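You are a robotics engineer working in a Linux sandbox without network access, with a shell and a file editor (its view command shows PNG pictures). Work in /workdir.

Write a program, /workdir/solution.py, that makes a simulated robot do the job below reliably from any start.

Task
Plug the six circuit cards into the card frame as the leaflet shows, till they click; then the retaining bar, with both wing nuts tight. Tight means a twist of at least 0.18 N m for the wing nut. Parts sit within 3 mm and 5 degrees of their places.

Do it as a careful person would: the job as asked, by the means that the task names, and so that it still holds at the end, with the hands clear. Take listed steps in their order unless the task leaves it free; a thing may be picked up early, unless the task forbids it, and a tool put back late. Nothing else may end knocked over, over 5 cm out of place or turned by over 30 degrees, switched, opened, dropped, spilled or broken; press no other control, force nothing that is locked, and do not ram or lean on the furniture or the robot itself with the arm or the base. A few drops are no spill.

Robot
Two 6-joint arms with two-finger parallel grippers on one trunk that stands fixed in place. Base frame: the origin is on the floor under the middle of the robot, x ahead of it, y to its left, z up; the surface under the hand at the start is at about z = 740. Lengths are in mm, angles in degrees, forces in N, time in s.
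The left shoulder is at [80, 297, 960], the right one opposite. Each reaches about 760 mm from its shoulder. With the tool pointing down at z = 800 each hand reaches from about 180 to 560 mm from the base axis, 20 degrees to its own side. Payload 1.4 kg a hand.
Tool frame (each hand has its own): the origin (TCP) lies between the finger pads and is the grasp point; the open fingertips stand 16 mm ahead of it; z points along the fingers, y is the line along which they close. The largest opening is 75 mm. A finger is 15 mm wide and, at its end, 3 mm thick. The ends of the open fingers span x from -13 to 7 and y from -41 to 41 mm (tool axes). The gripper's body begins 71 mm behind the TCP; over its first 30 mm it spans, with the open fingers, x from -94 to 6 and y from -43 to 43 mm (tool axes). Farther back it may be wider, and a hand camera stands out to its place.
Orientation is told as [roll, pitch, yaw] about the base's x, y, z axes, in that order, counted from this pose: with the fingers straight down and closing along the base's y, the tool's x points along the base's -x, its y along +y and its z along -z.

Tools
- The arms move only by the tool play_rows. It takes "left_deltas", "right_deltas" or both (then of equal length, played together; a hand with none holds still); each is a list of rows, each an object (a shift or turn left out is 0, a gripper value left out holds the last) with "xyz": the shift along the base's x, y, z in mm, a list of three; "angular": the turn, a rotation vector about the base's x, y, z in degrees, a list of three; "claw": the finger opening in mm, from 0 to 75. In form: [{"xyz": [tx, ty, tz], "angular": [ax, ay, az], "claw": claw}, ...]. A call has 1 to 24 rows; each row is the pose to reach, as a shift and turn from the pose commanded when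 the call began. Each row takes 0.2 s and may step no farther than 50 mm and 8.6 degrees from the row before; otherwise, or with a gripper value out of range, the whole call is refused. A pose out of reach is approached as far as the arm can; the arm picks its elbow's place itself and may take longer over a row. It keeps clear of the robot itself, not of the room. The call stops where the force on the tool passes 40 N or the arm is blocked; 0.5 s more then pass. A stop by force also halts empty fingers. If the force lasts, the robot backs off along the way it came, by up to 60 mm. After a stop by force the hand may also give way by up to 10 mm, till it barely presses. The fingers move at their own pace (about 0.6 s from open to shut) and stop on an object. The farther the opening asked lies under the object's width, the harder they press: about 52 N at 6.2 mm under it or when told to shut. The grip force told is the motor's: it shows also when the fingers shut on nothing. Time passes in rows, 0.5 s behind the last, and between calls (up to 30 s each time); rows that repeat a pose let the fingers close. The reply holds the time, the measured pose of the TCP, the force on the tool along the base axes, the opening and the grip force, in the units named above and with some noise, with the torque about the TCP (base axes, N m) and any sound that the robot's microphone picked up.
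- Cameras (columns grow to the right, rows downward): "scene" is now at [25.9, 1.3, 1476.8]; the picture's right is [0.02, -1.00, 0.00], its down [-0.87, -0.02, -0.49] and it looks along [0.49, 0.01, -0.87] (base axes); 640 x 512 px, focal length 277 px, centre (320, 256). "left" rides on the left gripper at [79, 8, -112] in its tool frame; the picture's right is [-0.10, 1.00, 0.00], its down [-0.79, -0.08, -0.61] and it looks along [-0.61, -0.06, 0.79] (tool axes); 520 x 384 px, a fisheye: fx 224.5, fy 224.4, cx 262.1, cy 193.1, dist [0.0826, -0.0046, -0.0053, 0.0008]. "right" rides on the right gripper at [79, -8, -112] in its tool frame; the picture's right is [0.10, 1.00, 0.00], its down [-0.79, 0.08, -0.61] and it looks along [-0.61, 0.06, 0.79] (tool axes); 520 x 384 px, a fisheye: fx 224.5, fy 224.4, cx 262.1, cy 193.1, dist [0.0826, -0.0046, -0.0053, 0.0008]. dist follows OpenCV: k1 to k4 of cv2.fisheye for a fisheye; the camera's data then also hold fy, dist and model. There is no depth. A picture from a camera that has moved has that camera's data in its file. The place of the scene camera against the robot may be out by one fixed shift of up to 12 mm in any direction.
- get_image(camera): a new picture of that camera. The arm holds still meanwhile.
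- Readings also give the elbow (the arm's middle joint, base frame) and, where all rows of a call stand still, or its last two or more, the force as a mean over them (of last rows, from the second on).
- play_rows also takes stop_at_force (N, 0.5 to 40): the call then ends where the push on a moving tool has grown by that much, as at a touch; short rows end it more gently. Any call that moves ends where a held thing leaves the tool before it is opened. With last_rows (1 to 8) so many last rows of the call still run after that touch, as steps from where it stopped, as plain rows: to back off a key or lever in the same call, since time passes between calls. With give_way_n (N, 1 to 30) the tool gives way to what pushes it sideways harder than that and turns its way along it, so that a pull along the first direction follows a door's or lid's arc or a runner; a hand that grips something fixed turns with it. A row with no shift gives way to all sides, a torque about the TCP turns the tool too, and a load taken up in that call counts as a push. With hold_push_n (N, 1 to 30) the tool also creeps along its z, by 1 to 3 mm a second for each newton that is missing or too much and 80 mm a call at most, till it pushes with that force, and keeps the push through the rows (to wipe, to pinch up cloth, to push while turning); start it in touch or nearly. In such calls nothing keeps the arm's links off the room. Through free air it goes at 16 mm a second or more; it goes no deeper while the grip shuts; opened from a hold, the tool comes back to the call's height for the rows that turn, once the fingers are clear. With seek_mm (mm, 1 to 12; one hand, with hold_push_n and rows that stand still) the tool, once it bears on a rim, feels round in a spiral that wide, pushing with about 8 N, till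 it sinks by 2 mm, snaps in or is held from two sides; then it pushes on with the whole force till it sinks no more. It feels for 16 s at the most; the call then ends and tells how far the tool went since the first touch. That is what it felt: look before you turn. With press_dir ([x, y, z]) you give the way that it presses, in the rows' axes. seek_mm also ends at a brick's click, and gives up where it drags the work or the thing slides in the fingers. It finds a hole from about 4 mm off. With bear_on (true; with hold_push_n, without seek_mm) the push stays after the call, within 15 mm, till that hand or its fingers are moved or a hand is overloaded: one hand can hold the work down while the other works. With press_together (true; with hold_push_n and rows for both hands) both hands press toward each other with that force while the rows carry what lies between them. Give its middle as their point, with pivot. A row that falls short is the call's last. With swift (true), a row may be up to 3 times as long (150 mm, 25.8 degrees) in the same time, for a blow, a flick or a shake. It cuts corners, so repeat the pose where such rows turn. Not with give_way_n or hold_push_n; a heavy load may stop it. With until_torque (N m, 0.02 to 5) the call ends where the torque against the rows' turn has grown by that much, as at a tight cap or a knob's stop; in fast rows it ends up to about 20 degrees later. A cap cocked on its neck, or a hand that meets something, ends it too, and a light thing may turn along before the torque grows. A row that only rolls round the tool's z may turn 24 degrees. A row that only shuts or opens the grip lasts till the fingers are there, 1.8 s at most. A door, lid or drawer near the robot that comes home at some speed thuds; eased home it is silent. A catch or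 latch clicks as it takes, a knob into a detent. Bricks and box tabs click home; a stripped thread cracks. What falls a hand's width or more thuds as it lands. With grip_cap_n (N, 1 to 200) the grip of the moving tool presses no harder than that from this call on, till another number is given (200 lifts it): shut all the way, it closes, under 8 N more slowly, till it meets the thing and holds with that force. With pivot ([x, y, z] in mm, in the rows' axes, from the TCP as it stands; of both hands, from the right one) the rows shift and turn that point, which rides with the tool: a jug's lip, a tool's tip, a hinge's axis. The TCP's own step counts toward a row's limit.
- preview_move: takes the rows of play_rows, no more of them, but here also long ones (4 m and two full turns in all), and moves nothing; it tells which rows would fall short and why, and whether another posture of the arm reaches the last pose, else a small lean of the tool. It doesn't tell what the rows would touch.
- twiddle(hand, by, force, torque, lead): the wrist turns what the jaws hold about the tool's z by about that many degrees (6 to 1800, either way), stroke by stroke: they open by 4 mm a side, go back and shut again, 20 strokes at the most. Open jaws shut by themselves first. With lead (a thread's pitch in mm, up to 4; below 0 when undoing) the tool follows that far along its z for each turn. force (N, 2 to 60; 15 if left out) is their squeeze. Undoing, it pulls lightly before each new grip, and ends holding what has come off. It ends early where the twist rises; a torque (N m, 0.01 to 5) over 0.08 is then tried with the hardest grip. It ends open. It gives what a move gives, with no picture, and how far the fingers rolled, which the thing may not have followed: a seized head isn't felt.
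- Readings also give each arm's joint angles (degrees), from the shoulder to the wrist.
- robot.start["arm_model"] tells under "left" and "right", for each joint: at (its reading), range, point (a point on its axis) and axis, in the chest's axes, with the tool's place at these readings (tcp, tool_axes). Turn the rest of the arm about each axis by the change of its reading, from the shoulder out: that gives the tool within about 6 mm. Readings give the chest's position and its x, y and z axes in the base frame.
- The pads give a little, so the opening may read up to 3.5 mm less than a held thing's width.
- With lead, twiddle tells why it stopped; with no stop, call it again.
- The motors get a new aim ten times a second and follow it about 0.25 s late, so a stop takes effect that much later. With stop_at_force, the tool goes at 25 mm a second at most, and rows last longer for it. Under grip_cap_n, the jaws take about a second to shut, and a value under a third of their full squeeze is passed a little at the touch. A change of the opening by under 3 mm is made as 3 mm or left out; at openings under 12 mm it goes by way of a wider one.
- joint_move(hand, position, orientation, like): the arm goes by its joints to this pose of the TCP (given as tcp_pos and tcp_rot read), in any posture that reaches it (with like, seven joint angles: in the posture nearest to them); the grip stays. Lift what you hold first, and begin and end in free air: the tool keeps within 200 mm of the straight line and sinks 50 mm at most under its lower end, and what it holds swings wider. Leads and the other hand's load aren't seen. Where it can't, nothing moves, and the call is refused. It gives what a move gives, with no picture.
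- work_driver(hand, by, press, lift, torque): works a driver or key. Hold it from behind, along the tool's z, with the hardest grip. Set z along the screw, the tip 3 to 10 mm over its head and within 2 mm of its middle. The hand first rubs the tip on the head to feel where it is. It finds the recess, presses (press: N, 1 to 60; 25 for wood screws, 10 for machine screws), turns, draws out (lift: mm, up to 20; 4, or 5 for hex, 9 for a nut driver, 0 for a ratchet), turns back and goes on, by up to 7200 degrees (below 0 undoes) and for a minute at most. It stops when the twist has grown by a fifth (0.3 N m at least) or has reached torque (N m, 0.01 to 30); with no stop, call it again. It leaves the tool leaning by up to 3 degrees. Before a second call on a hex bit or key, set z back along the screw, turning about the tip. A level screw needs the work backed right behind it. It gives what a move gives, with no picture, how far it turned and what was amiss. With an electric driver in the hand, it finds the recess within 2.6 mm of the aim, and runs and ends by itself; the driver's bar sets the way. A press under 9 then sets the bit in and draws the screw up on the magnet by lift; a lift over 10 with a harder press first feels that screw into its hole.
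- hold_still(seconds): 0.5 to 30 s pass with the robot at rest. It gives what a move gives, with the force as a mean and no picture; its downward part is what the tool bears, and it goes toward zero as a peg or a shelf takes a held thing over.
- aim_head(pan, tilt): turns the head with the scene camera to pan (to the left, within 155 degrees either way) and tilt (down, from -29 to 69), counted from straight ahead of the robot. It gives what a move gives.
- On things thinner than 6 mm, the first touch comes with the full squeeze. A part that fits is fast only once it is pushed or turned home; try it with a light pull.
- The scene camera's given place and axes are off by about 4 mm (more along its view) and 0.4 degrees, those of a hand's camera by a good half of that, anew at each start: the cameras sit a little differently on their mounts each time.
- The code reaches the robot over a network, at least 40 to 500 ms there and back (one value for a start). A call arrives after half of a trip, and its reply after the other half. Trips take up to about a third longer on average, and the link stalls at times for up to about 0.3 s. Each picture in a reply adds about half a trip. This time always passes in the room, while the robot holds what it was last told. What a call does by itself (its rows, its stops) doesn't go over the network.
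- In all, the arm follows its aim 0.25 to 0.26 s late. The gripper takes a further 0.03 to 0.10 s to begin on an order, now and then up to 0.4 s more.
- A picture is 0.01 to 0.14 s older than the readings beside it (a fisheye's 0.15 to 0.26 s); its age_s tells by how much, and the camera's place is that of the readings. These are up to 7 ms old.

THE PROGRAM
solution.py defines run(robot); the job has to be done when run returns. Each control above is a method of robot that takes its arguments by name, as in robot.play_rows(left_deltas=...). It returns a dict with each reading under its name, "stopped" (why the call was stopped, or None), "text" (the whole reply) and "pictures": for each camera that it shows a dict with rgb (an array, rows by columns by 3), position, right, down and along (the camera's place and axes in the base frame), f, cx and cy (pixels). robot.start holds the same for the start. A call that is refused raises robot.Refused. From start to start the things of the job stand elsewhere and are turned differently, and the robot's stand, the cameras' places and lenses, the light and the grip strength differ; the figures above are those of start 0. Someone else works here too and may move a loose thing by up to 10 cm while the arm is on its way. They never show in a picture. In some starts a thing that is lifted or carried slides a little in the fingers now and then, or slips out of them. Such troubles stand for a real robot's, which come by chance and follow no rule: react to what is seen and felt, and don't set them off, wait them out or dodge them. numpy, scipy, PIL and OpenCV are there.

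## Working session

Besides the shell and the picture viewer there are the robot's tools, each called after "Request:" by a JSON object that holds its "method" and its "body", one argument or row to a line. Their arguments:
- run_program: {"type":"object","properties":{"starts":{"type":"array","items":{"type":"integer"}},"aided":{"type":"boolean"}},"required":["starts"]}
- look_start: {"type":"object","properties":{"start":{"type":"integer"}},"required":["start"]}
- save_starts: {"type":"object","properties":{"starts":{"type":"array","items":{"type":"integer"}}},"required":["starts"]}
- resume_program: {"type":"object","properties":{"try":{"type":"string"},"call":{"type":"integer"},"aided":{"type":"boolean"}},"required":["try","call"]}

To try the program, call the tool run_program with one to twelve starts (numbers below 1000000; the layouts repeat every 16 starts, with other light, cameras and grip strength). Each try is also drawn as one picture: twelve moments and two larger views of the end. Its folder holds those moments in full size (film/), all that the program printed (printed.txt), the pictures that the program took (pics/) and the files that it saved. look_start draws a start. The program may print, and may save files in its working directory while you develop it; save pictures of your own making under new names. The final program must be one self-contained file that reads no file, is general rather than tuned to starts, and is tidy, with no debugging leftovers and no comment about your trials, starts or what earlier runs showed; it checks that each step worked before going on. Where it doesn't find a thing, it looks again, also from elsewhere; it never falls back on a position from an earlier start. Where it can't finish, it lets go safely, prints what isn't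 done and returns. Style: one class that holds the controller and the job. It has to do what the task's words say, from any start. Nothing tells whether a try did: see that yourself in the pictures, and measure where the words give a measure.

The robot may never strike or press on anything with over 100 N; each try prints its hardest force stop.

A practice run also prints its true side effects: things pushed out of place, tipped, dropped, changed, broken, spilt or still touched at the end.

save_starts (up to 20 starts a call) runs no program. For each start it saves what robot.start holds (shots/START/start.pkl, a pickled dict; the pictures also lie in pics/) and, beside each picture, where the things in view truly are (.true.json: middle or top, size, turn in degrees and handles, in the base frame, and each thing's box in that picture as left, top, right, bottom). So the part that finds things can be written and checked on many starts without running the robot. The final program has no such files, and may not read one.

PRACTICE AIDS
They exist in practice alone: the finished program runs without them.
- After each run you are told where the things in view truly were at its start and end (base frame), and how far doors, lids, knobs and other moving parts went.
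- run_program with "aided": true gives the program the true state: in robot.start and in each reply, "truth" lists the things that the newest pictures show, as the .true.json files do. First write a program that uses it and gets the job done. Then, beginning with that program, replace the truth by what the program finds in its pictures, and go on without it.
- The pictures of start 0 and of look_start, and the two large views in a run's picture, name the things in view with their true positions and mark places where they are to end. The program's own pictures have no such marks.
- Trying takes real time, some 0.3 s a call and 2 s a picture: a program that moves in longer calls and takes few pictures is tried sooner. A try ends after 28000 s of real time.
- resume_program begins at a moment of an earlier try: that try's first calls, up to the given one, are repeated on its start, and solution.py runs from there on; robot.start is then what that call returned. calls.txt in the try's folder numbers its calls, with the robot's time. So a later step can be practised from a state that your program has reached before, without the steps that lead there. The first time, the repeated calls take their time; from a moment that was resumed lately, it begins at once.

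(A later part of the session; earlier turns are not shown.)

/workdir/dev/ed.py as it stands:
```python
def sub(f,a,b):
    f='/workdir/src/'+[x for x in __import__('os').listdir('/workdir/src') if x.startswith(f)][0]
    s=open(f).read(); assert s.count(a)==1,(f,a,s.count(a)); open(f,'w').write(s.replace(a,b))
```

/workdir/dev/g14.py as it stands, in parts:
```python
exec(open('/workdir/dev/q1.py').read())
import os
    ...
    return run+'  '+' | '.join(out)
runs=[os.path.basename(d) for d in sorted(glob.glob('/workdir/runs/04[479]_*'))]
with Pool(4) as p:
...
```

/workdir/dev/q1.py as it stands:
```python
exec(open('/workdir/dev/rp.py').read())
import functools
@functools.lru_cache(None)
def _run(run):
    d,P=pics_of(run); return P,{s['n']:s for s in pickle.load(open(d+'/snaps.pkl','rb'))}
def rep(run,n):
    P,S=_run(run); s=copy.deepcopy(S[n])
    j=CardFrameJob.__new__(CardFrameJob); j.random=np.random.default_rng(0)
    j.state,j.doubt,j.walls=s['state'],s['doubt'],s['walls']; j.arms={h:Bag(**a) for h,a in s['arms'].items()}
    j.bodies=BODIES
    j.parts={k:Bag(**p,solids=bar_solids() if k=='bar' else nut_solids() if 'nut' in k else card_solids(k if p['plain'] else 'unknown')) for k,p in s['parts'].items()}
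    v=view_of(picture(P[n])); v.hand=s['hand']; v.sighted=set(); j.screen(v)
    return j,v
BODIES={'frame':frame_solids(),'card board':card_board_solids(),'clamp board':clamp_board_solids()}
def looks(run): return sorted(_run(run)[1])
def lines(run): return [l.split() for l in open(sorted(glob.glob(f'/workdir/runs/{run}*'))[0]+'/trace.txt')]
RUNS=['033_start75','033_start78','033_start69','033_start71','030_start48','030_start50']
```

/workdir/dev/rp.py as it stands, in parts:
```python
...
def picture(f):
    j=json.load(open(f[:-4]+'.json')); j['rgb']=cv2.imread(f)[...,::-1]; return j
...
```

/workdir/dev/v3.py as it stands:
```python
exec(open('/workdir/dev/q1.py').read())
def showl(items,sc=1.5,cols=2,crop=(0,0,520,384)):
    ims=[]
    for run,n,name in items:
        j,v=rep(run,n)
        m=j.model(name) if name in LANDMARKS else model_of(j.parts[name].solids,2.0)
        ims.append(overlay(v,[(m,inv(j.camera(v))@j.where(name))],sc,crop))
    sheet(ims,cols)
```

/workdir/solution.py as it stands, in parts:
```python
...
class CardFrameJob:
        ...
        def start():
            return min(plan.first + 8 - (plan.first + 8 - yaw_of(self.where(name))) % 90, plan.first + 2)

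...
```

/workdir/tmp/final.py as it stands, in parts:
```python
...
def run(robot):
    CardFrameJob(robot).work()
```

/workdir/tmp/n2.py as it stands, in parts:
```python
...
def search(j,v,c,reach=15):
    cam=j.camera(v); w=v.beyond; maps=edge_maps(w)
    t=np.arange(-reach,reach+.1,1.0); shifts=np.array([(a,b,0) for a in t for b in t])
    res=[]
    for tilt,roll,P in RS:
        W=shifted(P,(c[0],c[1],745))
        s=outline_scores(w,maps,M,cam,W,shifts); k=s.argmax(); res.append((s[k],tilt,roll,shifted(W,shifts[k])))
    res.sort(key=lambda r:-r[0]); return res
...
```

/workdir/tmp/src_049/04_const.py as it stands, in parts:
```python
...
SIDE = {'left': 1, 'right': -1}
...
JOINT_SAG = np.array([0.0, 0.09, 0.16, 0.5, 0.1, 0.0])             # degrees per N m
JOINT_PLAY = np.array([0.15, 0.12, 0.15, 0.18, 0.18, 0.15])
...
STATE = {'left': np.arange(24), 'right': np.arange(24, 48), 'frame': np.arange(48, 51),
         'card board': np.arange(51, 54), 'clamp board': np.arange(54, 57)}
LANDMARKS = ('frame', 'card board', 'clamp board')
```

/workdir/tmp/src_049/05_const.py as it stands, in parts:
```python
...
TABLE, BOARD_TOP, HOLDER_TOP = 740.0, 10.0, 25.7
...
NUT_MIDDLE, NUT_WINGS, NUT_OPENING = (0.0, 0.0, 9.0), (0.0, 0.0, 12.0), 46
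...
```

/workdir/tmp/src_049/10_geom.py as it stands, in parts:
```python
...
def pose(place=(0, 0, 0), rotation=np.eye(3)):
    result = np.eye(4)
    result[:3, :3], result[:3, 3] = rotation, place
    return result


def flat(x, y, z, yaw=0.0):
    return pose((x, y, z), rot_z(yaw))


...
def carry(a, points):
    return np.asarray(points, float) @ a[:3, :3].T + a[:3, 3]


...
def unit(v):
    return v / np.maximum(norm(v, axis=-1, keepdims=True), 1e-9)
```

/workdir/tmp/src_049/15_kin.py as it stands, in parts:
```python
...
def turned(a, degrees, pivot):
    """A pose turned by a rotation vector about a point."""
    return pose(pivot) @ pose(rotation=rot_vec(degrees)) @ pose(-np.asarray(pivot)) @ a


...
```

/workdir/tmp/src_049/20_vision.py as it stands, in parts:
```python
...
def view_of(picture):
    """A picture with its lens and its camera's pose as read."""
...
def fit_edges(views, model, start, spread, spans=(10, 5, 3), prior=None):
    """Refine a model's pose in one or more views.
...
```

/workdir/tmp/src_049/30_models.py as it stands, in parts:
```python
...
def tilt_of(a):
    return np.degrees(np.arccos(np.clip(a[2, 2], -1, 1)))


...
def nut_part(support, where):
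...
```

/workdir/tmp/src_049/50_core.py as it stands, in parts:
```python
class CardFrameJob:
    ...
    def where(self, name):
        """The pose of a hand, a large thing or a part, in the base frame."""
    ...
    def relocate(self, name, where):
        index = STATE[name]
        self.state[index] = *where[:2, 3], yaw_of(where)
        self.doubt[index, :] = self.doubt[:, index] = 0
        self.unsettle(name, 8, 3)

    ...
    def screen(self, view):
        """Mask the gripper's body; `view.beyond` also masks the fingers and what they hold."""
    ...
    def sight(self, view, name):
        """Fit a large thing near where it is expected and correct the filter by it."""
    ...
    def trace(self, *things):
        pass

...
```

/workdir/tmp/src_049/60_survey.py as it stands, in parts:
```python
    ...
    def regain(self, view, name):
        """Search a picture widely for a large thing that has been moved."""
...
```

```bash
cd /workdir; sed -n 1,14p runs/047_start126/trace.txt | cut -c1-130; ls runs/049_start185 | head -20; cat > tmp/e3.py <<'EOF'
import sys; sys.path.insert(0,'/workdir/dev')
from ed import sub
sub('50', """            seen_at = self.scan(view, name, model, 30, (-4, -2, 0, 2, 4))
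            found = fit_edges([(view.beyond, np.eye(4))], model, seen_at, loose, prior=seen)
""", """            found = self.wide_fit(view, name, model, seen, loose)
""")
sub('50', """    def scan(self, view, name, model, reach, turns):""", """    def wide_fit(self, view, name, model, seen, spread):
        \"\"\"Fit a large thing whose place is in doubt; the frame's slots look alike, so it is also tried a slot on.\"\"\"
        def fit(start):
            return fit_edges([(view.beyond, np.eye(4))], model, start, spread, prior=seen)

        def worth(result):
            return (result.quality - 0.5) * result.count

        found = fit(self.scan(view, name, model, REACH, (-4, -2, 0, 2, 4)))
        for step in (-SLOT_PITCH, SLOT_PITCH) if name == 'frame' else ():
            other = fit(found.pose @ pose((step, 0, 0)))
            while other.quality > 0.5 and worth(other) > worth(found) + 30:
                self.trace('ALIAS', found, other)
                found, other = other, fit(other.pose @ pose((step, 0, 0)))
        return found

    def scan(self, view, name, model, reach, turns):""")
sub('05', "SLOTS = (-90.0, -54.0, -18.0, 18.0, 54.0, 90.0)\n", "SLOTS, SLOT_PITCH = (-90.0, -54.0, -18.0, 18.0, 54.0, 90.0), 36.0\n")
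EOF
python3 tmp/e3.py
cat > dev/g15.py <<'EOF'
exec(open('/workdir/dev/q1.py').read())
import os,re,sys
from multiprocessing import Pool
REACH=int(sys.argv[1]); SHIFT=float(sys.argv[2])
def one(run):
    L=looks(run); S=_run(run)[1]; rng=np.random.default_rng(int(run[-3:]))
    j,_=rep(run,L[0]); ref=S[L[1]]['state'][48:].copy()
    j.state=np.zeros(57); j.doubt=np.eye(57)*1e4
    spread = np.r_[[1.5] * 6, 0.4 * JOINT_SAG + 0.01, JOINT_PLAY, [0.4] * 3, [0.25] * 3]
    for h in SIDE: j.state[STATE[h][6:12]]=JOINT_SAG; j.doubt[STATE[h],STATE[h]]=spread**2
    a=rng.uniform(0,6.28); sh=SHIFT*np.array([np.cos(a),np.sin(a)]); best={}
    for l in open('/workdir/runs/'+run+'/trace.txt'):
        m=re.search(r'overview (.*?) ([\d.]+) \[(.*?)\] (.*)',l)
        if m and float(m[2])>best.get(m[1],0):
            best[m[1]]=float(m[2]); j.relocate(m[1],flat(*(np.array(m[3].split(),float)+sh),TABLE,float(m[4])))
        if 'PIC right' in l: break
    over=j.state[48:].copy(); log=[]
    j.trace=lambda *a: log.append(a[0]+('' if a[0]=='ALIAS' else a[1][:2]+'%.2f'%a[2].quality)) if a[0] in('ALIAS','regain') or a[2].count>120 and a[2].quality<0.55 else None
    for k in range(2):
        jj,v=rep(run,L[k]); j.arms=jj.arms; j.parts=jj.parts
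        v=view_of(picture(_run(run)[0][L[k]])); v.hand=S[L[k]]['hand']; v.sighted=set(); j.screen(v)
        for name in sorted(LANDMARKS, key=lambda n: norm(j.where(n)[:2, 3] - j.arms[v.hand].read[:2, 3])): j.sight(v,name)
        if 'frame' not in v.sighted and not j.regain(v,'frame'): log.append('FAIL')
        log.append('|')
    d=(j.state[48:]-over).reshape(3,3)[:,:2]; rel=norm(d[0]-d[1:].mean(0))
    return run[-3:],rel,norm(d[1]-d[2]),' '.join(log)
runs=[os.path.basename(d) for d in sorted(glob.glob('/workdir/runs/04[479]_*'))]
with Pool(2) as p:
    R=p.map(one,runs)
for r in R:
    if r[1]>14 or r[2]>14 or re.search('ALIAS|regain|FAIL',r[3]): print('%s rel %.0f boards %.0f %s'%r)
print('median',np.median([r[1] for r in R]))
EOF
time python3 dev/g15.py 30 0; python3 dev/g15.py 48 0
```

```text
4 8s PIC scene
4 8s overview frame 0.73 [ 485. -131.5] -9.00
4 8s overview card board 0.50 [490. 94.] -93.00
4 8s overview clamp board 0.48 [ 491.5 -348.5] -96.00
4 8s route 0.00 0 25
7 17s PIC right
7 17s sight frame q0.66 n1918 [ 1.34 1.05 -12.97 0.52 4.09 -0.47] 11.15
7 17s sight card board q0.80 n529 [ -8.08 -15.36 -0.97 -0.39 -0.15 -0.68] 3.61
7 17s sight clamp board q0.80 n237 [ 1.77 -10.37 -0.8 -0.17 -0.08 0.62] 1.84
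7 17s route 0.00 0 26
9 24s route 0.00 0 36
12 33s PIC left
12 33s sight frame q0.57 n2307 [-2.95 2.01 -8.01 1.21 -1.1 -1.25] 5.68
12 33s sight card board q0.84 n123 [ 1.13 -0.64 -0.19 0.06 0.13 0.24] 0.99
before black.pkl
before blue.pkl
before green.pkl
before red.pkl
before white.pkl
before yellow.pkl
calls.txt
film
film.png
pics
printed.txt
snaps.pkl
solution.py
trace.txt
113 rel 14 boards 21 | sightcl0.49 |
126 rel 4 boards 4 ALIAS | |
129 rel 14 boards 22 | sightcl0.51 |
171 rel 5 boards 14 | |
185 rel 19 boards 25 ALIAS ALIAS | sightca0.39 |
187 rel 3 boards 15 | |
median 2.3386862175486933
113 rel 14 boards 21 | sightcl0.49 |
128 rel 4 boards 7 | ALIAS |
129 rel 14 boards 22 | sightcl0.51 |
171 rel 5 boards 14 | |
187 rel 3 boards 15 | |
median 2.227080022539007
real	0m45.775s
user	1m28.526s
sys	0m0.735s
```

```bash
cd /workdir; python3 dev/g15.py 48 15; echo; python3 dev/g15.py 48 30
```

```text
113 rel 15 boards 23 | sightcl0.50 |
121 rel 1 boards 5 ALIAS | |
129 rel 12 boards 20 | sightcl0.49 |
171 rel 5 boards 16 | |
185 rel 3 boards 13 ALIAS | |
187 rel 3 boards 17 | |
median 2.428687196273564

113 rel 15 boards 25 | sightcl0.49 |
121 rel 1 boards 5 ALIAS | |
126 rel 3 boards 5 ALIAS | |
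165 rel 3 boards 15 | |
171 rel 5 boards 18 | |
177 rel 14 boards 17 | sightcl0.53 |
181 rel 2 boards 5 ALIAS | |
185 rel 2 boards 12 sightfr0.26 sightca0.30 regainfr0.80 ALIAS | |
187 rel 3 boards 19 | |
median 2.326451383946472
```

```bash
cd /workdir; grep -E "SAVE|MOVE|study|plan |TIGHT|STOPPED|holes" runs/049_start179/trace.txt | cut -c1-170 | head -50; grep -c GRIP runs/049_start179/trace.txt; grep -E "GRIP" runs/049_start179/trace.txt | awk 'NR%8==0' | cut -c1-120
```

```text
17 50s SAVE before yellow 17 wall 47 cpu 4
39 93s SAVE before blue 39 wall 100 cpu 6
60 137s SAVE before red 60 wall 151 cpu 8
108 238s SAVE before white 108 wall 270 cpu 12
131 291s STOPPED stopped in row 7 (left hand): the arm was blocked; the commanded pose is now the measured one
136 298s SAVE before green 136 wall 352 cpu 14
157 351s STOPPED stopped in row 7 (left hand): the arm was blocked; the commanded pose is now the measured one
162 358s SAVE before black 162 wall 434 cpu 16
222 499s SAVE before bar 222 wall 602 cpu 20
250 559s holes [[ 0.51 0.45 -10.26] [ 0.5 -0.85 -9.3 ]]
254 567s SAVE before first wing nut 254 wall 682 cpu 23
265 594s study first wing nut 0.47617158 q0.76 n324 117.41 [-106.54 -13.18 9.99]
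270 608s study second wing nut 0.43374166 q0.78 n318 91.93 [64.54 36.29 17.18]
270 608s plan namespace(cost=np.float64(1.988495971564674), hand='left', lean=5, first=np.int64(50), sweep=180)
270 608s MOVE right False 0.73 [ 471.85 -294.48 756.63] 92.42 [ 7. 50. 85. 45. 90. 97.]
293 654s study first wing nut 0.5286349 q0.80 n307 101.03 [-25.33 -27.09 18.18]
293 654s plan namespace(cost=np.float64(1.9761966537647861), hand='left', lean=5, first=np.int64(50), sweep=180)
293 654s MOVE right False 0.20 [ 471.15 -275.52 756.4 ] 91.03 [ 8. 45. 92. 43. 90. -83.]
317 702s study first wing nut 0.49233156 q0.78 n299 100.51 [-43.76 -29.65 18.16]
317 702s plan namespace(cost=np.float64(1.9790336807920834), hand='left', lean=5, first=np.int64(50), sweep=180)
317 702s MOVE right False 0.19 [ 471.15 -275.52 756.32] 90.51 [-5. 45. 93. 43. 90. 83.]
345 758s study first wing nut 0.47306293 q0.78 n296 99.93 [-45.7 -30.97 17.72]
345 758s plan namespace(cost=np.float64(1.9628951755533024), hand='left', lean=5, first=np.int64(50), sweep=180)
345 758s MOVE right False 0.08 [ 471.15 -275.52 756.24] 89.93 [-4. 44. 93. 42. 90. 83.]
369 805s study first wing nut 0.47632733 q0.77 n313 116.32 [-40.77 -29.93 20.31]
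369 805s plan namespace(cost=np.float64(1.9489437308163224), hand='left', lean=5, first=np.int64(50), sweep=180)
369 805s MOVE right False 0.27 [ 471.15 -275.52 756.45] 91.32 [-5. 44. 93. 42. 90. 83.]
392 850s study first wing nut 0.4943558 q0.77 n296 101.03 [-43.48 -31.32 18.23]
392 850s plan namespace(cost=np.float64(1.9451839215229043), hand='left', lean=5, first=np.int64(50), sweep=180)
392 850s MOVE right False 0.23 [ 471.15 -275.52 756.41] 91.03 [-5. 44. 93. 42. 90. 83.]
417 897s study first wing nut 0.4706933 q0.77 n299 100.73 [-43.84 -30.6 18.04]
417 897s plan namespace(cost=np.float64(1.9408008575323847), hand='left', lean=5, first=np.int64(50), sweep=180)
417 897s MOVE right False 0.18 [ 471.15 -275.52 756.36] 90.73 [-5. 45. 93. 42. 90. 83.]
440 940s study first wing nut 0.45003426 q0.78 n316 116.89 [-40.64 -28.66 20.67]
440 940s plan namespace(cost=np.float64(1.9355322620966187), hand='left', lean=5, first=np.int64(50), sweep=180)
440 940s MOVE right False 0.38 [ 471.15 -275.52 756.54] 91.89 [-7. 46. 92. 43. 85. 81.]
463 985s study first wing nut 0.4737079 q0.76 n302 101.71 [-45.22 -29.37 18.33]
463 985s plan namespace(cost=np.float64(1.9305889658253874), hand='left', lean=5, first=np.int64(50), sweep=180)
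463 985s MOVE right False 0.45 [ 471.15 -275.52 756.52] 91.72 [-4. 45. 92. 43. 90. 82.]
486 1029s study first wing nut 0.52122486 q0.78 n297 98.89 [-45.23 -28.54 17.4 ]
486 1029s plan namespace(cost=np.float64(1.9228431023975099), hand='left', lean=5, first=np.int64(50), sweep=180)
486 1029s MOVE right False 0.26 [ 471.15 -275.52 756.24] 88.89 [-4. 45. 92. 43. 90. 82.]
511 1079s study first wing nut 0.5188353 q0.78 n299 99.91 [-45.24 -30.31 17.86]
511 1079s plan namespace(cost=np.float64(1.925269743373479), hand='left', lean=5, first=np.int64(50), sweep=180)
511 1079s MOVE right False 0.10 [ 471.15 -275.52 756.24] 89.91 [-4. 45. 93. 42. 90. 83.]
538 1132s study first wing nut 0.4687299 q0.77 n298 101.98 [-44.17 -29.6 18.13]
538 1132s plan namespace(cost=np.float64(1.9177315387464773), hand='left', lean=5, first=np.int64(50), sweep=180)
538 1132s MOVE right False 0.36 [ 471.15 -275.52 756.56] 91.98 [-4. 45. 93. 43. 90. 82.]
561 1176s study first wing nut 0.4900067 q0.78 n297 99.85 [-43.39 -29.65 17.87]
561 1176s plan namespace(cost=np.float64(1.9194134271515408), hand='left', lean=5, first=np.int64(50), sweep=180)
38
723 1522s GRIP False 10.90 0.28 589.81 [-0.51 -0.3 0.27 0.06 -0.12 0.14]
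770 1635s GRIP False 10.90 0.35 1309.77 [ 1.73 -0.14 1.14 -0.13 0.36 0.26]
815 1742s GRIP False 10.90 0.45 2029.64 [ 2.3 0.15 2.35 -0.05 0.47 0.24]
1225 2584s GRIP True 30.70 0.68 1069.54 [-0.04 0.04 -0.41 -0.08 0.09 0.1 ]
```

```bash
cd /workdir; python3 - <<'EOF'
import sys; sys.path.insert(0,'/workdir/dev')
from ed import sub
sub('50', "self.scan(view, name, model, REACH,", "self.scan(view, name, model, 48,")
EOF
grep -E "SAVE|MOVE|study|TIGHT|STOPPED|holes" runs/049_start179/trace.txt | cut -c1-130 | tail -n +37 | grep -vE "471.15 -275.52|q0.7[0-9] n[0-9]+ (9[89]|10[0-2])" | head -40; for d in runs/04[479]_*; do echo -n "$(basename $d | cut -c10-):$(grep -c MOVE $d/trace.txt) "; done; echo; for s in 044_start115 047_start131; do grep -E "MOVE|study" runs/$s/trace.txt | cut -c1-130; done
```

```text
584 1220s study first wing nut 0.42049956 q0.77 n325 116.93 [-39.91 -28.71 20.42]
602 1255s SAVE before second wing nut 602 wall 1424 cpu 90
607 1265s study second wing nut 0.4065339 q0.78 n323 90.91 [64.53 36.28 16.92]
607 1265s MOVE right False 0.52 [ 560.1 -384.38 756.39] 90.91 [-17. 61. 62. 57. 90. 74.]
631 1317s study second wing nut 0.43067914 q0.73 n331 90.90 [57.79 65.91 16.84]
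631 1317s MOVE right False 4.70 [ 561.21 -372.42 751.71] 15.90 [ 6. 82. 30. 76. 119. -74.]
654 1364s study second wing nut 0.4358496 q0.74 n338 0.59 [43.32 66.1 10.85]
654 1364s MOVE right True 1.42 [0. 0. 0.] 160.00 [ -6. 61. 60. 54. 109. 73.]
673 1405s holes [[ 0.36 -0.04 -6.08]]
836 1774s TIGHT 2206.82 0.36
837 1777s SAVE before first wing nut 837 wall 2026 cpu 106
913 1926s study first wing nut 0.43392128 q0.77 n317 116.70 [-39.9 -29.91 20.44]
936 1970s study first wing nut 0.464949 q0.76 n316 116.23 [-39.42 -29.99 20.16]
1054 2197s study first wing nut 0.4493927 q0.77 n325 116.92 [-40.33 -27.55 20.35]
1102 2294s study first wing nut 0.4612835 q0.79 n317 116.81 [-39.53 -28.52 20.58]
1126 2342s study first wing nut 0.45589715 q0.79 n318 92.06 [-45.31 -28.69 16.41]
1126 2342s MOVE right False 2.24 [ 470.92 -283.1 751.3 ] 12.06 [-17. 59. 81. 53. 57. 68.]
1150 2393s study first wing nut 0.4126554 q0.77 n340 5.05 [-33.51 -31.73 10.85]
1150 2393s MOVE right True 1.52 [0. 0. 0.] 165.00 [ 2. 42. 96. 39. 105. 76.]
1171 2440s holes [[-0.03 -0.33 -5.76]]
1282 2714s TIGHT 2206.05 0.42
112:4 113:4 114:7 115:7 116:6 117:6 118:5 119:16 120:8 121:6 122:8 123:2 124:4 125:5 126:0 127:7 128:4 129:5 130:5 131:6 135:5 137:10 165:5 171:4 176:4 177:15 178:6 179:31 180:9 181:7 183:7 185:0 187:4 188:4 190:8 191:5 
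259 527s study first wing nut 0.4539348 q0.74 n324 117.77 [-106.51 -13.38 10.05]
264 540s study second wing nut 0.40387 q0.78 n317 91.19 [64.62 36.24 16.67]
264 540s MOVE right False 0.61 [ 478.32 -268.88 756.23] 87.77 [ 9. 50. 84. 47. 95. 99.]
286 580s study first wing nut 0.4853317 q0.79 n308 92.83 [-50.66 -24.27 16.64]
286 580s MOVE right False 2.46 [ 475.2 -262.1 751.39] 12.83 [ 19. 44. 98. 35. 135. 87.]
312 628s study first wing nut 0.4892992 q0.76 n334 4.11 [-58.41 -27.62 10.47]
312 628s MOVE right True 1.43 [0. 0. 0.] 165.00 [ 6. 44. 91. 44. 105. 89.]
445 927s MOVE right False 0.60 [ 565.93 -340.56 756.43] 91.19 [-18. 61. 61. 58. 90. 74.]
472 981s study second wing nut 0.5485186 q0.75 n298 117.14 [14.83 67.15 20.44]
472 981s MOVE right False 0.50 [ 535.4 -310.53 756.58] 92.14 [-11. 67. 50. 64. 90. 83.]
497 1028s study second wing nut 0.4234044 q0.76 n318 90.48 [-16.32 35.88 16.12]
497 1028s MOVE right False 2.09 [ 534.62 -318.32 751.14] 10.48 [-19. 72. 52. 67. 57. 71.]
522 1077s study second wing nut 0.4414678 q0.74 n318 4.67 [-6.2 33.83 10.41]
522 1077s MOVE right True 1.83 [0. 0. 0.] 160.00 [ -0. 53. 74. 48. 109. 76.]
259 610s study first wing nut 0.43282777 q0.70 n324 117.97 [-106.51 -13.39 10.17]
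264 624s study second wing nut 0.3687513 q0.73 n319 92.60 [64.4 36.15 17.13]
264 624s MOVE right False 0.63 [ 470.46 -289.47 756.24] 87.97 [ 7. 50. 85. 45. 90. 98.]
288 677s study first wing nut 0.45125026 q0.77 n304 92.95 [-31.95 -32.01 16.46]
288 677s MOVE right False 3.84 [ 470.1 -282.12 751.4 ] 12.95 [ 16. 51. 86. 56. 134. 108.]
314 734s study first wing nut 0.44826853 q0.73 n335 4.55 [-37.41 -31.15 10.44]
314 734s MOVE right True 1.47 [0. 0. 0.] 165.00 [ 3. 43. 94. 43. 105. 89.]
447 1070s MOVE right False 0.58 [ 558.69 -379.39 756.23] 87.60 [-18. 61. 62. 58. 90. 74.]
473 1132s study second wing nut 0.40935796 q0.67 n332 92.65 [49.77 64.54 16.73]
473 1132s MOVE right False 5.36 [ 470.35 -367.95 751.37] 12.65 [ 3. 75. 38. 77. 134. 104.]
499 1192s study second wing nut 0.4237695 q0.73 n335 4.55 [ 47.81 -24.27 10.73]
499 1192s MOVE right True 1.82 [0. 0. 0.] 160.00 [ -7. 45. 91. 46. 110. 95.]
```

```bash
cd /workdir; grep -vE " sight | route |PIC" runs/049_start179/trace.txt | awk '$1>=317 && $1<=370' | cut -c1-150 | head -48; python3 - <<'EOF'
exec(open('/workdir/dev/v3.py').read())
R='049_start179'; S=_run(R)[1]; L=looks(R)
last=None
for n in L:
    p=S[n]['parts'].get('first wing nut')
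    if p and p['on']=='clamp board' and n<700:
        r=p['pose'][2,:3].round(2).tolist()
        if last is None or n-last>10: print(n,'tilt %.0f slant %.0f z %.1f'%(tilt_of(p['pose']),np.degrees(np.arcsin(r[0])),p['pose'][2,3]))
        last=n
EOF
```

```text
317 702s places [(0.61, array([ 473., -285.])), (0.07, array([ 515., -256.]))]
317 702s study first wing nut 0.49233156 q0.78 n299 100.51 [-43.76 -29.65 18.16]
317 702s plan namespace(cost=np.float64(1.9790336807920834), hand='left', lean=5, first=np.int64(50), sweep=180)
317 702s MOVE right False 0.19 [ 471.15 -275.52 756.32] 90.51 [-5. 45. 93. 43. 90. 83.]
321 713s refit first wing nut q0.72 n144 [-0.16 -0.19 -0.1 -1.13 0.73 -0.11]
322 717s miss [[ 2.86 0.1 -0.19]] [-0.16 -0.09 0.2 0.46 -0.29 -0.08]
323 720s miss [[-2.04 0.04 0.06]] [ 0.02 0.05 -0.07 -0.33 0.01 0.18]
324 724s miss [[2.12 0.34 0.4 ]] [-0.07 -0.1 0.33 0.12 -0.01 0.11]
326 727s refit first wing nut q0.71 n142 [ 0.01 -0.2 0. -1.36 -0.48 0.03]
326 727s miss [[-2.56 -0.23 -1.08]] [ 0.04 0.01 -0.29 -0.18 -0.1 -0.1 ]
327 730s miss [[ 0.76 0.09 -0.17]] [-0.06 -0.17 0.3 -0.09 -0.09 0.12]
328 730s refit first wing nut q0.72 n142 [ 0.24 -0.18 0. -1.23 -0.16 0.07]
328 730s miss [[ 0.42 0.03 -0.16]] [-0.06 -0.17 0.3 -0.09 -0.09 0.12]
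330 734s width0 31.40
330 734s at [-0.68 0.23 1.57 -0.1 1.02 0.06]
331 735s width 31.00
333 738s refit first wing nut q0.71 n129 [ 0.08 -0.68 0.2 -2.32 -0.16 0.11]
333 738s in hand [ 0.25 0.03 0.2 -0.08 -2.32 0.17]
335 740s refit first wing nut q0.78 n130 [-0.02 -0.04 0.08 -0.15 -0. 0. ]
336 744s miss [[-0.12 -0.42 0.18]] [ 0.07 0.08 -0.09 0.04 0.02 -0.16]
337 744s refit first wing nut q0.71 n130 [ 0.01 -0.02 0.1 -0.11 0.01 -0. ]
337 744s miss [[-0.55 -0.38 0.43]] [ 0.07 0.08 -0.09 0.04 0.02 -0.16]
338 746s lowered [-0.05 1.3 -0.97 0.07 -0.2 0.15] [0.5, -0.3, 2.0]
343 754s places [(0.54, array([ 472., -286.])), (0.12, array([ 463., -229.])), (0.06, array([ 514., -237.]))]
345 758s places [(0.58, array([ 472., -283.])), (0.09, array([ 517., -242.]))]
345 758s study first wing nut 0.47306293 q0.78 n296 99.93 [-45.7 -30.97 17.72]
345 758s plan namespace(cost=np.float64(1.9628951755533024), hand='left', lean=5, first=np.int64(50), sweep=180)
345 758s MOVE right False 0.08 [ 471.15 -275.52 756.24] 89.93 [-4. 44. 93. 42. 90. 83.]
349 769s refit first wing nut q0.73 n143 [-0.1 -0.08 0.28 -0.91 0.09 0.02]
350 773s miss [[3.13 1.05 1.95]] [-0.23 0.26 0.11 0.43 -0.13 0.11]
351 776s miss [[-0.21 -0.27 -0.29]] [-0.04 0.08 -0.18 0.18 -0.19 -0.12]
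352 776s refit first wing nut q0.70 n142 [ 0.12 -0.16 -0.15 -1.1 0.31 -0.02]
352 776s miss [[-0.74 -0.47 -0.29]] [-0.04 0.08 -0.18 0.18 -0.19 -0.12]
354 780s width0 31.40
354 780s at [-0.25 -0.91 1.21 0.28 0.99 0.25]
355 782s width 31.00
357 784s refit first wing nut q0.69 n129 [ 0.01 -0.53 -0.01 -2.38 -0.06 0.02]
357 784s in hand [ 0.46 -0.01 0. -0.01 -2.38 0.06]
359 787s refit first wing nut q0.79 n131 [ 0.04 -0.03 0.1 -0.2 0.03 -0.02]
360 791s miss [[-0.18 0.05 -0.45]] [ 0.02 -0.08 0.03 0.07 0.07 0.33]
361 791s refit first wing nut q0.73 n130 [ 0.03 -0.04 0.07 -0.17 0. -0.01]
361 791s miss [[-0.59 -0.14 -0.12]] [ 0.02 -0.08 0.03 0.07 0.07 0.33]
362 793s lowered [ 0.16 0.91 0.09 0.13 -0.09 0.17] [-1.6, -0.1, 2.9]
367 800s places [(0.33, array([ 479., -295.])), (0.11, array([ 426., -231.])), (0.11, array([ 477., -231.])), (0.1, array([ 516., -321.]))]
369 805s places [(0.66, array([ 472., -288.])), (0.1, array([ 520., -261.]))]
369 805s study first wing nut 0.47632733 q0.77 n313 116.32 [-40.77 -29.93 20.31]
369 805s plan namespace(cost=np.float64(1.9489437308163224), hand='left', lean=5, first=np.int64(50), sweep=180)
369 805s MOVE right False 0.27 [ 471.15 -275.52 756.45] 91.32 [-5. 44. 93. 42. 90. 83.]
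268 tilt 117 slant 1 z 10.0
296 tilt 101 slant 0 z 18.2
321 tilt 101 slant 1 z 18.2
349 tilt 100 slant 0 z 17.7
373 tilt 116 slant -1 z 20.3
396 tilt 101 slant 1 z 18.2
421 tilt 101 slant 1 z 18.0
444 tilt 117 slant 0 z 20.7
467 tilt 102 slant 2 z 18.3
490 tilt 99 slant 1 z 17.4
515 tilt 100 slant 1 z 17.9
542 tilt 102 slant 1 z 18.1
565 tilt 100 slant 0 z 17.9
588 tilt 117 slant -1 z 20.4
```

```bash
cd /workdir; cat src/25_search.py | sed -n 40,77p; for s in 044_start119 049_start177 047_start137 049_start180; do echo == $s; grep -E "MOVE|study|LOST|SETB|TIGHT" runs/$s/trace.txt | python3 -c "
import sys,re
o=''
for l in sys.stdin:
    w=l.split()
    if w[2]=='study': o+=' [%s %s t%.0f z%.0f]'%(w[3][0],w[7],float(w[9]),float(re.search(r'\[(.*?)\]',l)[1].split()[2]))
    elif w[2]=='MOVE':
        v=re.search(r'\[(.*?)\] (\S+)',l); p=v[1].split(); o+=' %s>%s'%(w[3][0],'stud' if w[4]=='True' else '%.0f,%.0f t%.0f'%(float(p[0]),float(p[1]),float(v[2])))
    else: o+=' '+w[2]+'\n'
print(o)"; done
```

```text
    from_above = pose((0, 0, 1e3), np.array([[0, 1, 0], [1, 0, 0], [0, 0, -1]]))
    score = 0
    for rest in rests:
        pixels, normals = silhouette(above, model, from_above @ rest)
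        kernels = np.zeros((8, 49, 49), np.float32)
        np.add.at(kernels, (directions(normals), *np.round(pixels.T[::-1]).astype(int)), 1 / len(pixels))
        score = np.maximum(score, sum(cv2.filter2D(m, -1, k) for m, k in zip(maps, kernels)))
    peaks = (score == cv2.dilate(score, np.ones((31, 31)))) & (score > 0.05)
    return sorted(zip(score[peaks].tolist(), points[peaks]), key=lambda place: -place[0])


def outline_scores(view, maps, model, camera, where, shifts):
    """How well the picture shows a model's outline, for each of some small shifts of it."""
    pixels, normals = silhouette(view, model, inv(camera) @ where)
    middle = carry(where, model.points.mean(0))
    moves = project(view, carry(inv(camera), middle + shifts)) - project(view, carry(inv(camera), middle))
    columns, rows = np.round(pixels + moves[:, None]).astype(int).T
    found = maps[directions(normals)[:, None], rows.clip(0, maps.shape[1] - 1), columns.clip(0, maps.shape[2] - 1)]
    return found.sum(0) / (len(pixels) + 12)


def best_rest(views, model, rests, spot):
    """Which of some resting poses near a spot the pictures show: its score and its fit."""
    maps = [edge_maps(view.image, view.free) for view, _ in views]
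    shifts = np.array(list(product(range(-14, 15), range(-14, 15), [0])), float)
    trials = []
    for rest in rests:
        scores = [outline_scores(view, m, model, camera, shifted(rest, spot), shifts).reshape(29, 29)
                  for (view, camera), m in zip(views, maps)]
        total = np.mean([score + cv2.dilate(score, np.ones((3, 3))) for score in scores], 0) / 2
        trials.append((total.max(), shifted(rest, spot + shifts[total.argmax()])))
    fits = []
    for score, where in sorted(trials, key=lambda trial: -trial[0])[:6]:
        spread = spread_about(inv(where) @ pose(carry(where, model.points.mean(0))), [5, 5, 1, 4, 4, 10])
        fits.append((score, fit_edges([(view, inv(camera)) for view, camera in views], model, where,
                                      spread, (3, 3, 2))))
    return max(fits, key=lambda fit: 2 * fit[0] + fit[1].quality)

== 044_start119
 LOST
 [f q0.76 t92 z17] [s q0.75 t86 z16] r>470,-339 t92 [f q0.75 t102 z18] r>470,-339 t92 [f q0.75 t116 z20] r>470,-339 t91 [f q0.74 t103 z18] r>470,-339 t88 [f q0.75 t117 z20] r>470,-339 t92 [f q0.73 t104 z19] r>470,-339 t89 [f q0.75 t117 z20] r>470,-339 t92 [f q0.73 t102 z18] r>470,-339 t92 [f q0.76 t117 z20] r>470,-339 t92 [f q0.74 t102 z18] r>470,-339 t92 [f q0.72 t103 z19] r>470,-339 t88 [f q0.77 t116 z20] r>470,-339 t92 [f q0.76 t90 z16] r>468,-321 t15 [f q0.74 t5 z10] r>stud TIGHT
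 r>528,-318 t6 [s q0.74 t5 z11] r>stud TIGHT

== 049_start177
 [f q0.74 t98 z18] [s q0.77 t117 z20] r>465,-264 t88 [f q0.74 t117 z21] r>465,-264 t92 [f q0.76 t117 z21] r>462,-264 t92 [f q0.77 t99 z18] r>462,-264 t89 [f q0.76 t99 z18] r>462,-264 t89 [f q0.76 t99 z18] r>462,-264 t89 [f q0.77 t99 z18] r>462,-264 t89 [f q0.76 t99 z18] r>462,-264 t89 [f q0.75 t118 z21] r>462,-216 t88 [f q0.73 t118 z21] r>462,-216 t88 [f q0.72 t101 z18] r>462,-216 t91 [f q0.74 t91 z16] r>464,-197 t16 [f q0.73 t4 z11] r>stud TIGHT
 [s q0.73 t91 z16] r>523,-253 t16 [s q0.70 t3 z11] r>stud TIGHT

== 047_start137
 SETBACK
 [f q0.72 t75 z6] [s q0.75 t76 z6] r>469,-139 t89 [f q0.77 t91 z16] r>464,-129 t11 [f q0.74 t5 z11] l>stud TIGHT
 r>463,-181 t89 LOST
 [s q0.79 t76 z7] r>462,-151 t90 [s q0.76 t102 z18] r>474,-157 t92 [s q0.79 t103 z18] r>468,-169 t88 [s q0.77 t117 z20] r>470,-168 t92 [s q0.78 t92 z16] r>495,-188 t12 [s q0.75 t3 z11] r>stud TIGHT

== 049_start180
 [f q0.74 t100 z18] [s q0.77 t92 z17] r>450,-333 t90 [f q0.79 t93 z16] r>450,-333 t88 [f q0.78 t93 z17] r>450,-333 t88 [f q0.77 t92 z16] r>452,-334 t92 [f q0.79 t92 z16] r>455,-323 t12 [f q0.75 t5 z11] r>stud TIGHT
 [s q0.76 t92 z17] r>425,-286 t92 [s q0.75 t90 z17] r>426,-293 t15 [s q0.75 t5 z11] r>stud TIGHT
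```

```bash
cd /workdir; grep -E "study first" runs/044_start119/trace.txt | cut -c1-90 | sed -n 1,4p; cat > dev/x48.py <<'EOF'
def run(robot):
    for t in robot.start.get('truth', []):
        if 'nut' in t['name']: print(t)
EOF
cp dev/x48.py solution.py
```

```text
291 646s study first wing nut 0.54409266 q0.76 n306 92.40 [ 41.06 -150.21 16.93]
319 703s study first wing nut 0.4835406 q0.75 n296 102.45 [ 22.23 -28.43 18.24]
342 744s study first wing nut 0.49869224 q0.75 n312 116.24 [ 28.74 -29.06 20.07]
366 789s study first wing nut 0.5446789 q0.74 n296 102.57 [ 23.16 -28.54 18.41]
```

Request:
{"method": "resume_program", "body": {
  "try": "044_start119",
  "call": 319,
  "aided": true
}}

```text
start 119: the program ran to its end; ended at 703 s after 0 calls; force stops 0; side effects: none; picture: runs/050_start119/film.png
truly, at the start (base frame, mm): card frame middle [462.0, -70.0, 804.0], turned 97.0 degrees; retaining bar middle [492.0, -286.0, 765.0], turned -1.0 degrees; yellow circuit card middle [523.0, 176.0, 789.0], turned -95.0 degrees; blue circuit card middle [399.0, 136.0, 789.0], turned -95.0 degrees; red circuit card middle [519.0, 132.0, 789.0], turned 85.0 degrees; white circuit card middle [407.0, 236.0, 789.0], turned -95.0 degrees; green circuit card middle [527.0, 226.0, 789.0], turned -95.0 degrees; black circuit card middle [403.0, 186.0, 789.0], turned -95.0 degrees; wing nut middle [519.0, -326.0, 756.0], turned -13.0 degrees; wing nut middle [344.0, -352.0, 756.0], turned 160.0 degrees; clamp board middle [491.0, -321.0, 751.0], turned -91.0 degrees; slotted board middle [493.0, 181.0, 753.0], turned -95.0 degrees
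truly, at the end (base frame, mm): card frame middle [462.0, -70.0, 804.0], turned 97.0 degrees; retaining bar middle [461.0, -70.0, 853.0], turned 97.0 degrees; yellow circuit card middle [472.0, -158.0, 810.0], turned 97.0 degrees; blue circuit card middle [468.0, -123.0, 810.0], turned 97.0 degrees; red circuit card middle [463.0, -87.0, 810.0], turned 97.0 degrees; white circuit card middle [459.0, -51.0, 810.0], turned 97.0 degrees; green circuit card middle [454.0, -15.0, 809.0], turned 97.0 degrees; black circuit card middle [450.0, 21.0, 809.0], turned 97.0 degrees; wing nut middle [519.0, -326.0, 756.0], turned -13.0 degrees; wing nut middle [462.0, -353.0, 756.0], turned -8.0 degrees; clamp board middle [491.0, -321.0, 751.0], turned -91.0 degrees; putty tin middle [570.0, -575.0, 757.0], turned -100.0 degrees; record brush middle [665.0, -575.0, 759.0], turned -8.0 degrees; fluid bottle middle [755.0, -580.0, 782.0], turned -90.0 degrees; control unit leaflet middle [779.0, -85.0, 873.0], turned -90.0 degrees
{'name': 'wing nut', 'centre': [519.0, -326.0, 756.0], 'size': [32.0, 12.0, 19.0], 'yaw': -13.0, 'tilt': 90, 'foot_top_z': [750.0, 762.0]}
{'name': 'wing nut', 'centre': [462.0, -353.0, 756.0], 'size': [32.0, 12.0, 19.0], 'yaw': -8.0, 'tilt': 90, 'foot_top_z': [750.0, 762.0]}
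```

```bash
cd /workdir; cat > tmp/e4.py <<'EOF'
import sys; sys.path.insert(0,'/workdir/dev')
from ed import sub
sub('30', '''def squared(held, axis):''', '''def levelled(where):
    """A nut that seems to lie nearly level does lie level, on the side of its hub."""
    miss = 90 - tilt_of(where)
    if not -17 < miss < 6:
        return where
    return turned(where, miss * unit(np.cross((0, 0, 1), where[:3, 2])), carry(where, NUT_MIDDLE))


def squared(held, axis):''')
sub('74', "self.parts[name] = nut_part(support, found.pose)", "self.parts[name] = nut_part(support, levelled(found.pose))")
sub('67', "        if miss > 17:\n", "        if miss > 22:\n")
sub('50', "self.busy, self.setbacks, self.losses = None, 0, 0", "self.busy, self.laps, self.setbacks, self.losses = None, 0, 0, 0")
sub('50', '''        """A random extra cost after mishaps, so that another way gets its turn."""
        return self.random.uniform(0, 1.5 * self.setbacks + 0.5 * self.losses)''', '''        """A random extra cost after mishaps or many laps, so that another way gets its turn."""
        return self.random.uniform(0, 1.5 * self.setbacks + 0.5 * self.losses + 0.2 * max(self.laps - 2, 0))''')
sub('80', """        for _ in range(14):
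            try:""", """        for lap in range(14):
            self.laps = lap
            try:""")
EOF
python3 tmp/e4.py; grep -n "def turned" -A6 src/*.py; grep -vE " sight | route |PIC" runs/049_start178/trace.txt | awk '$1>=20 && $1<=60' | cut -c1-170 | head -50; grep -E "fallen|RAISE|holder|SETBACK|SAVE|LOST" runs/049_start178/trace.txt | cut -c1-150 | head -48
```

```text
src/15_kin.py:92:def turned(a, degrees, pivot):
src/15_kin.py-93-    """A pose turned by a rotation vector about a point."""
src/15_kin.py-94-    return pose(pivot) @ pose(rotation=rot_vec(degrees)) @ pose(-np.asarray(pivot)) @ a
src/15_kin.py-95-
src/15_kin.py-96-
src/15_kin.py-97-def between(a, b, share):
src/15_kin.py-98-    turn = rot_vec(share * vec_of(b[:3, :3] @ a[:3, :3].T))
20 52s refit yellow q0.79 n188 [ 0.05 -0.04 -0.02 0.01 0.04 0.05]
21 56s miss [[-1.73 -0.2 0.57]] [-0.05 0.16 -0.17 -0.27 0.06 -0.06]
22 59s miss [[0.37 1.2 0.54]] [ 0.15 0.03 0.08 0. -0.01 -0.1 ]
23 59s refit yellow q0.81 n160 [ 0.12 0.04 -0.04 -0. -0.17 -0.03]
23 59s miss [[0.07 0.86 0.59]] [ 0.15 0.03 0.08 0. -0.01 -0.1 ]
23 59s at [ 0.93 0.06 -0.4 0.03 0.17 -0.24]
24 61s width 51.10
26 63s refit yellow q0.84 n189 [-0.15 0.45 -0.59 0.39 0.03 -0.13]
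26 63s in hand [ 0. -0.1 0.6 -0.4 0.03 0.06]
27 66s STOPPED stopped in row 5 (left hand): the held thing left the tool; the commanded pose is now the measured one
27 66s TEXT stopped in row 5 (left hand): the held thing left the tool; the commanded pose is now the measured one
27 66s cut
27 66s LOST LookupError('the yellow has slipped')
36 82s holder yellow q0.40 n506 [ 1.72 16.7 9.93]
36 82s fallen yellow q0.48 n255 [449.89 275.8 832.9 ] 155.15
40 94s holder yellow q0.42 n513 [ 0.88 31.5 10.04]
40 94s fallen yellow q0.43 n312 [460.7 263.02 850.02] 160.16
46 115s holder yellow q0.44 n154 [ 0.47 23.17 9.83]
46 115s fallen yellow q0.66 n364 [521.75 136.64 732.66] 35.85
46 115s SETBACK RuntimeError('the yellow card lies out of reach')
46 115s SETBACK RuntimeError('the yellow card lies out of reach')
54 140s holder yellow q0.34 n137 [-0.59 26.45 10.07]
54 140s fallen yellow q0.66 n355 [495.43 110.92 844.34] 176.95
54 140s SETBACK RuntimeError('the yellow card lies out of reach')
54 140s SETBACK RuntimeError('the yellow card lies out of reach')
60 155s holder yellow q0.37 n120 [ 0.18 25.47 9.93]
60 155s fallen yellow q0.62 n470 [428.63 53.54 863.66] 103.24
17 48s SAVE before yellow 17 wall 44 cpu 4
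27 66s LOST LookupError('the yellow has slipped')
36 82s holder yellow q0.40 n506 [ 1.72 16.7 9.93]
36 82s fallen yellow q0.48 n255 [449.89 275.8 832.9 ] 155.15
40 94s holder yellow q0.42 n513 [ 0.88 31.5 10.04]
40 94s fallen yellow q0.43 n312 [460.7 263.02 850.02] 160.16
46 115s holder yellow q0.44 n154 [ 0.47 23.17 9.83]
46 115s fallen yellow q0.66 n364 [521.75 136.64 732.66] 35.85
46 115s SETBACK RuntimeError('the yellow card lies out of reach')
46 115s SETBACK RuntimeError('the yellow card lies out of reach')
54 140s holder yellow q0.34 n137 [-0.59 26.45 10.07]
54 140s fallen yellow q0.66 n355 [495.43 110.92 844.34] 176.95
54 140s SETBACK RuntimeError('the yellow card lies out of reach')
54 140s SETBACK RuntimeError('the yellow card lies out of reach')
60 155s holder yellow q0.37 n120 [ 0.18 25.47 9.93]
60 155s fallen yellow q0.62 n470 [428.63 53.54 863.66] 103.24
67 179s holder yellow q0.46 n172 [ 0.33 22.31 9.82]
67 179s fallen yellow q0.67 n408 [456.99 78.93 842.52] 142.54
67 179s SETBACK RuntimeError('the yellow card lies out of reach')
67 179s SAVE before blue 67 wall 190 cpu 27
94 242s SAVE before red 94 wall 261 cpu 29
118 296s SAVE before white 118 wall 327 cpu 31
140 340s SAVE before green 140 wall 393 cpu 33
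167 397s SAVE before black 167 wall 484 cpu 35
191 446s SAVE before yellow 191 wall 561 cpu 37
200 473s holder yellow q0.46 n497 [49.64 19.49 10.19]
200 473s fallen yellow q0.64 n427 [408.28 226.08 793.28] 133.46
200 473s SETBACK RuntimeError('the yellow card lies out of reach')
200 473s SETBACK RuntimeError('the yellow card lies out of reach')
208 500s holder yellow q0.50 n446 [ 49.95 -99.02 9.88]
208 500s fallen yellow q0.48 n306 [427.14 252.39 814.37] 167.51
212 512s holder yellow q0.44 n475 [ 0.66 -81.01 9.8 ]
212 512s fallen yellow q0.79 n519 [493.71 299.46 773.92] 97.64
212 512s RAISE left True 4.88 [ 0. -90. 10.] 0.00 52.98 0.42
290 689s SAVE before bar 290 wall 844 cpu 57
330 774s SETBACK RuntimeError('the bar does not come down on the posts')
343 794s SAVE before first wing nut 343 wall 976 cpu 62
614 1353s SAVE before second wing nut 614 wall 1688 cpu 93
```

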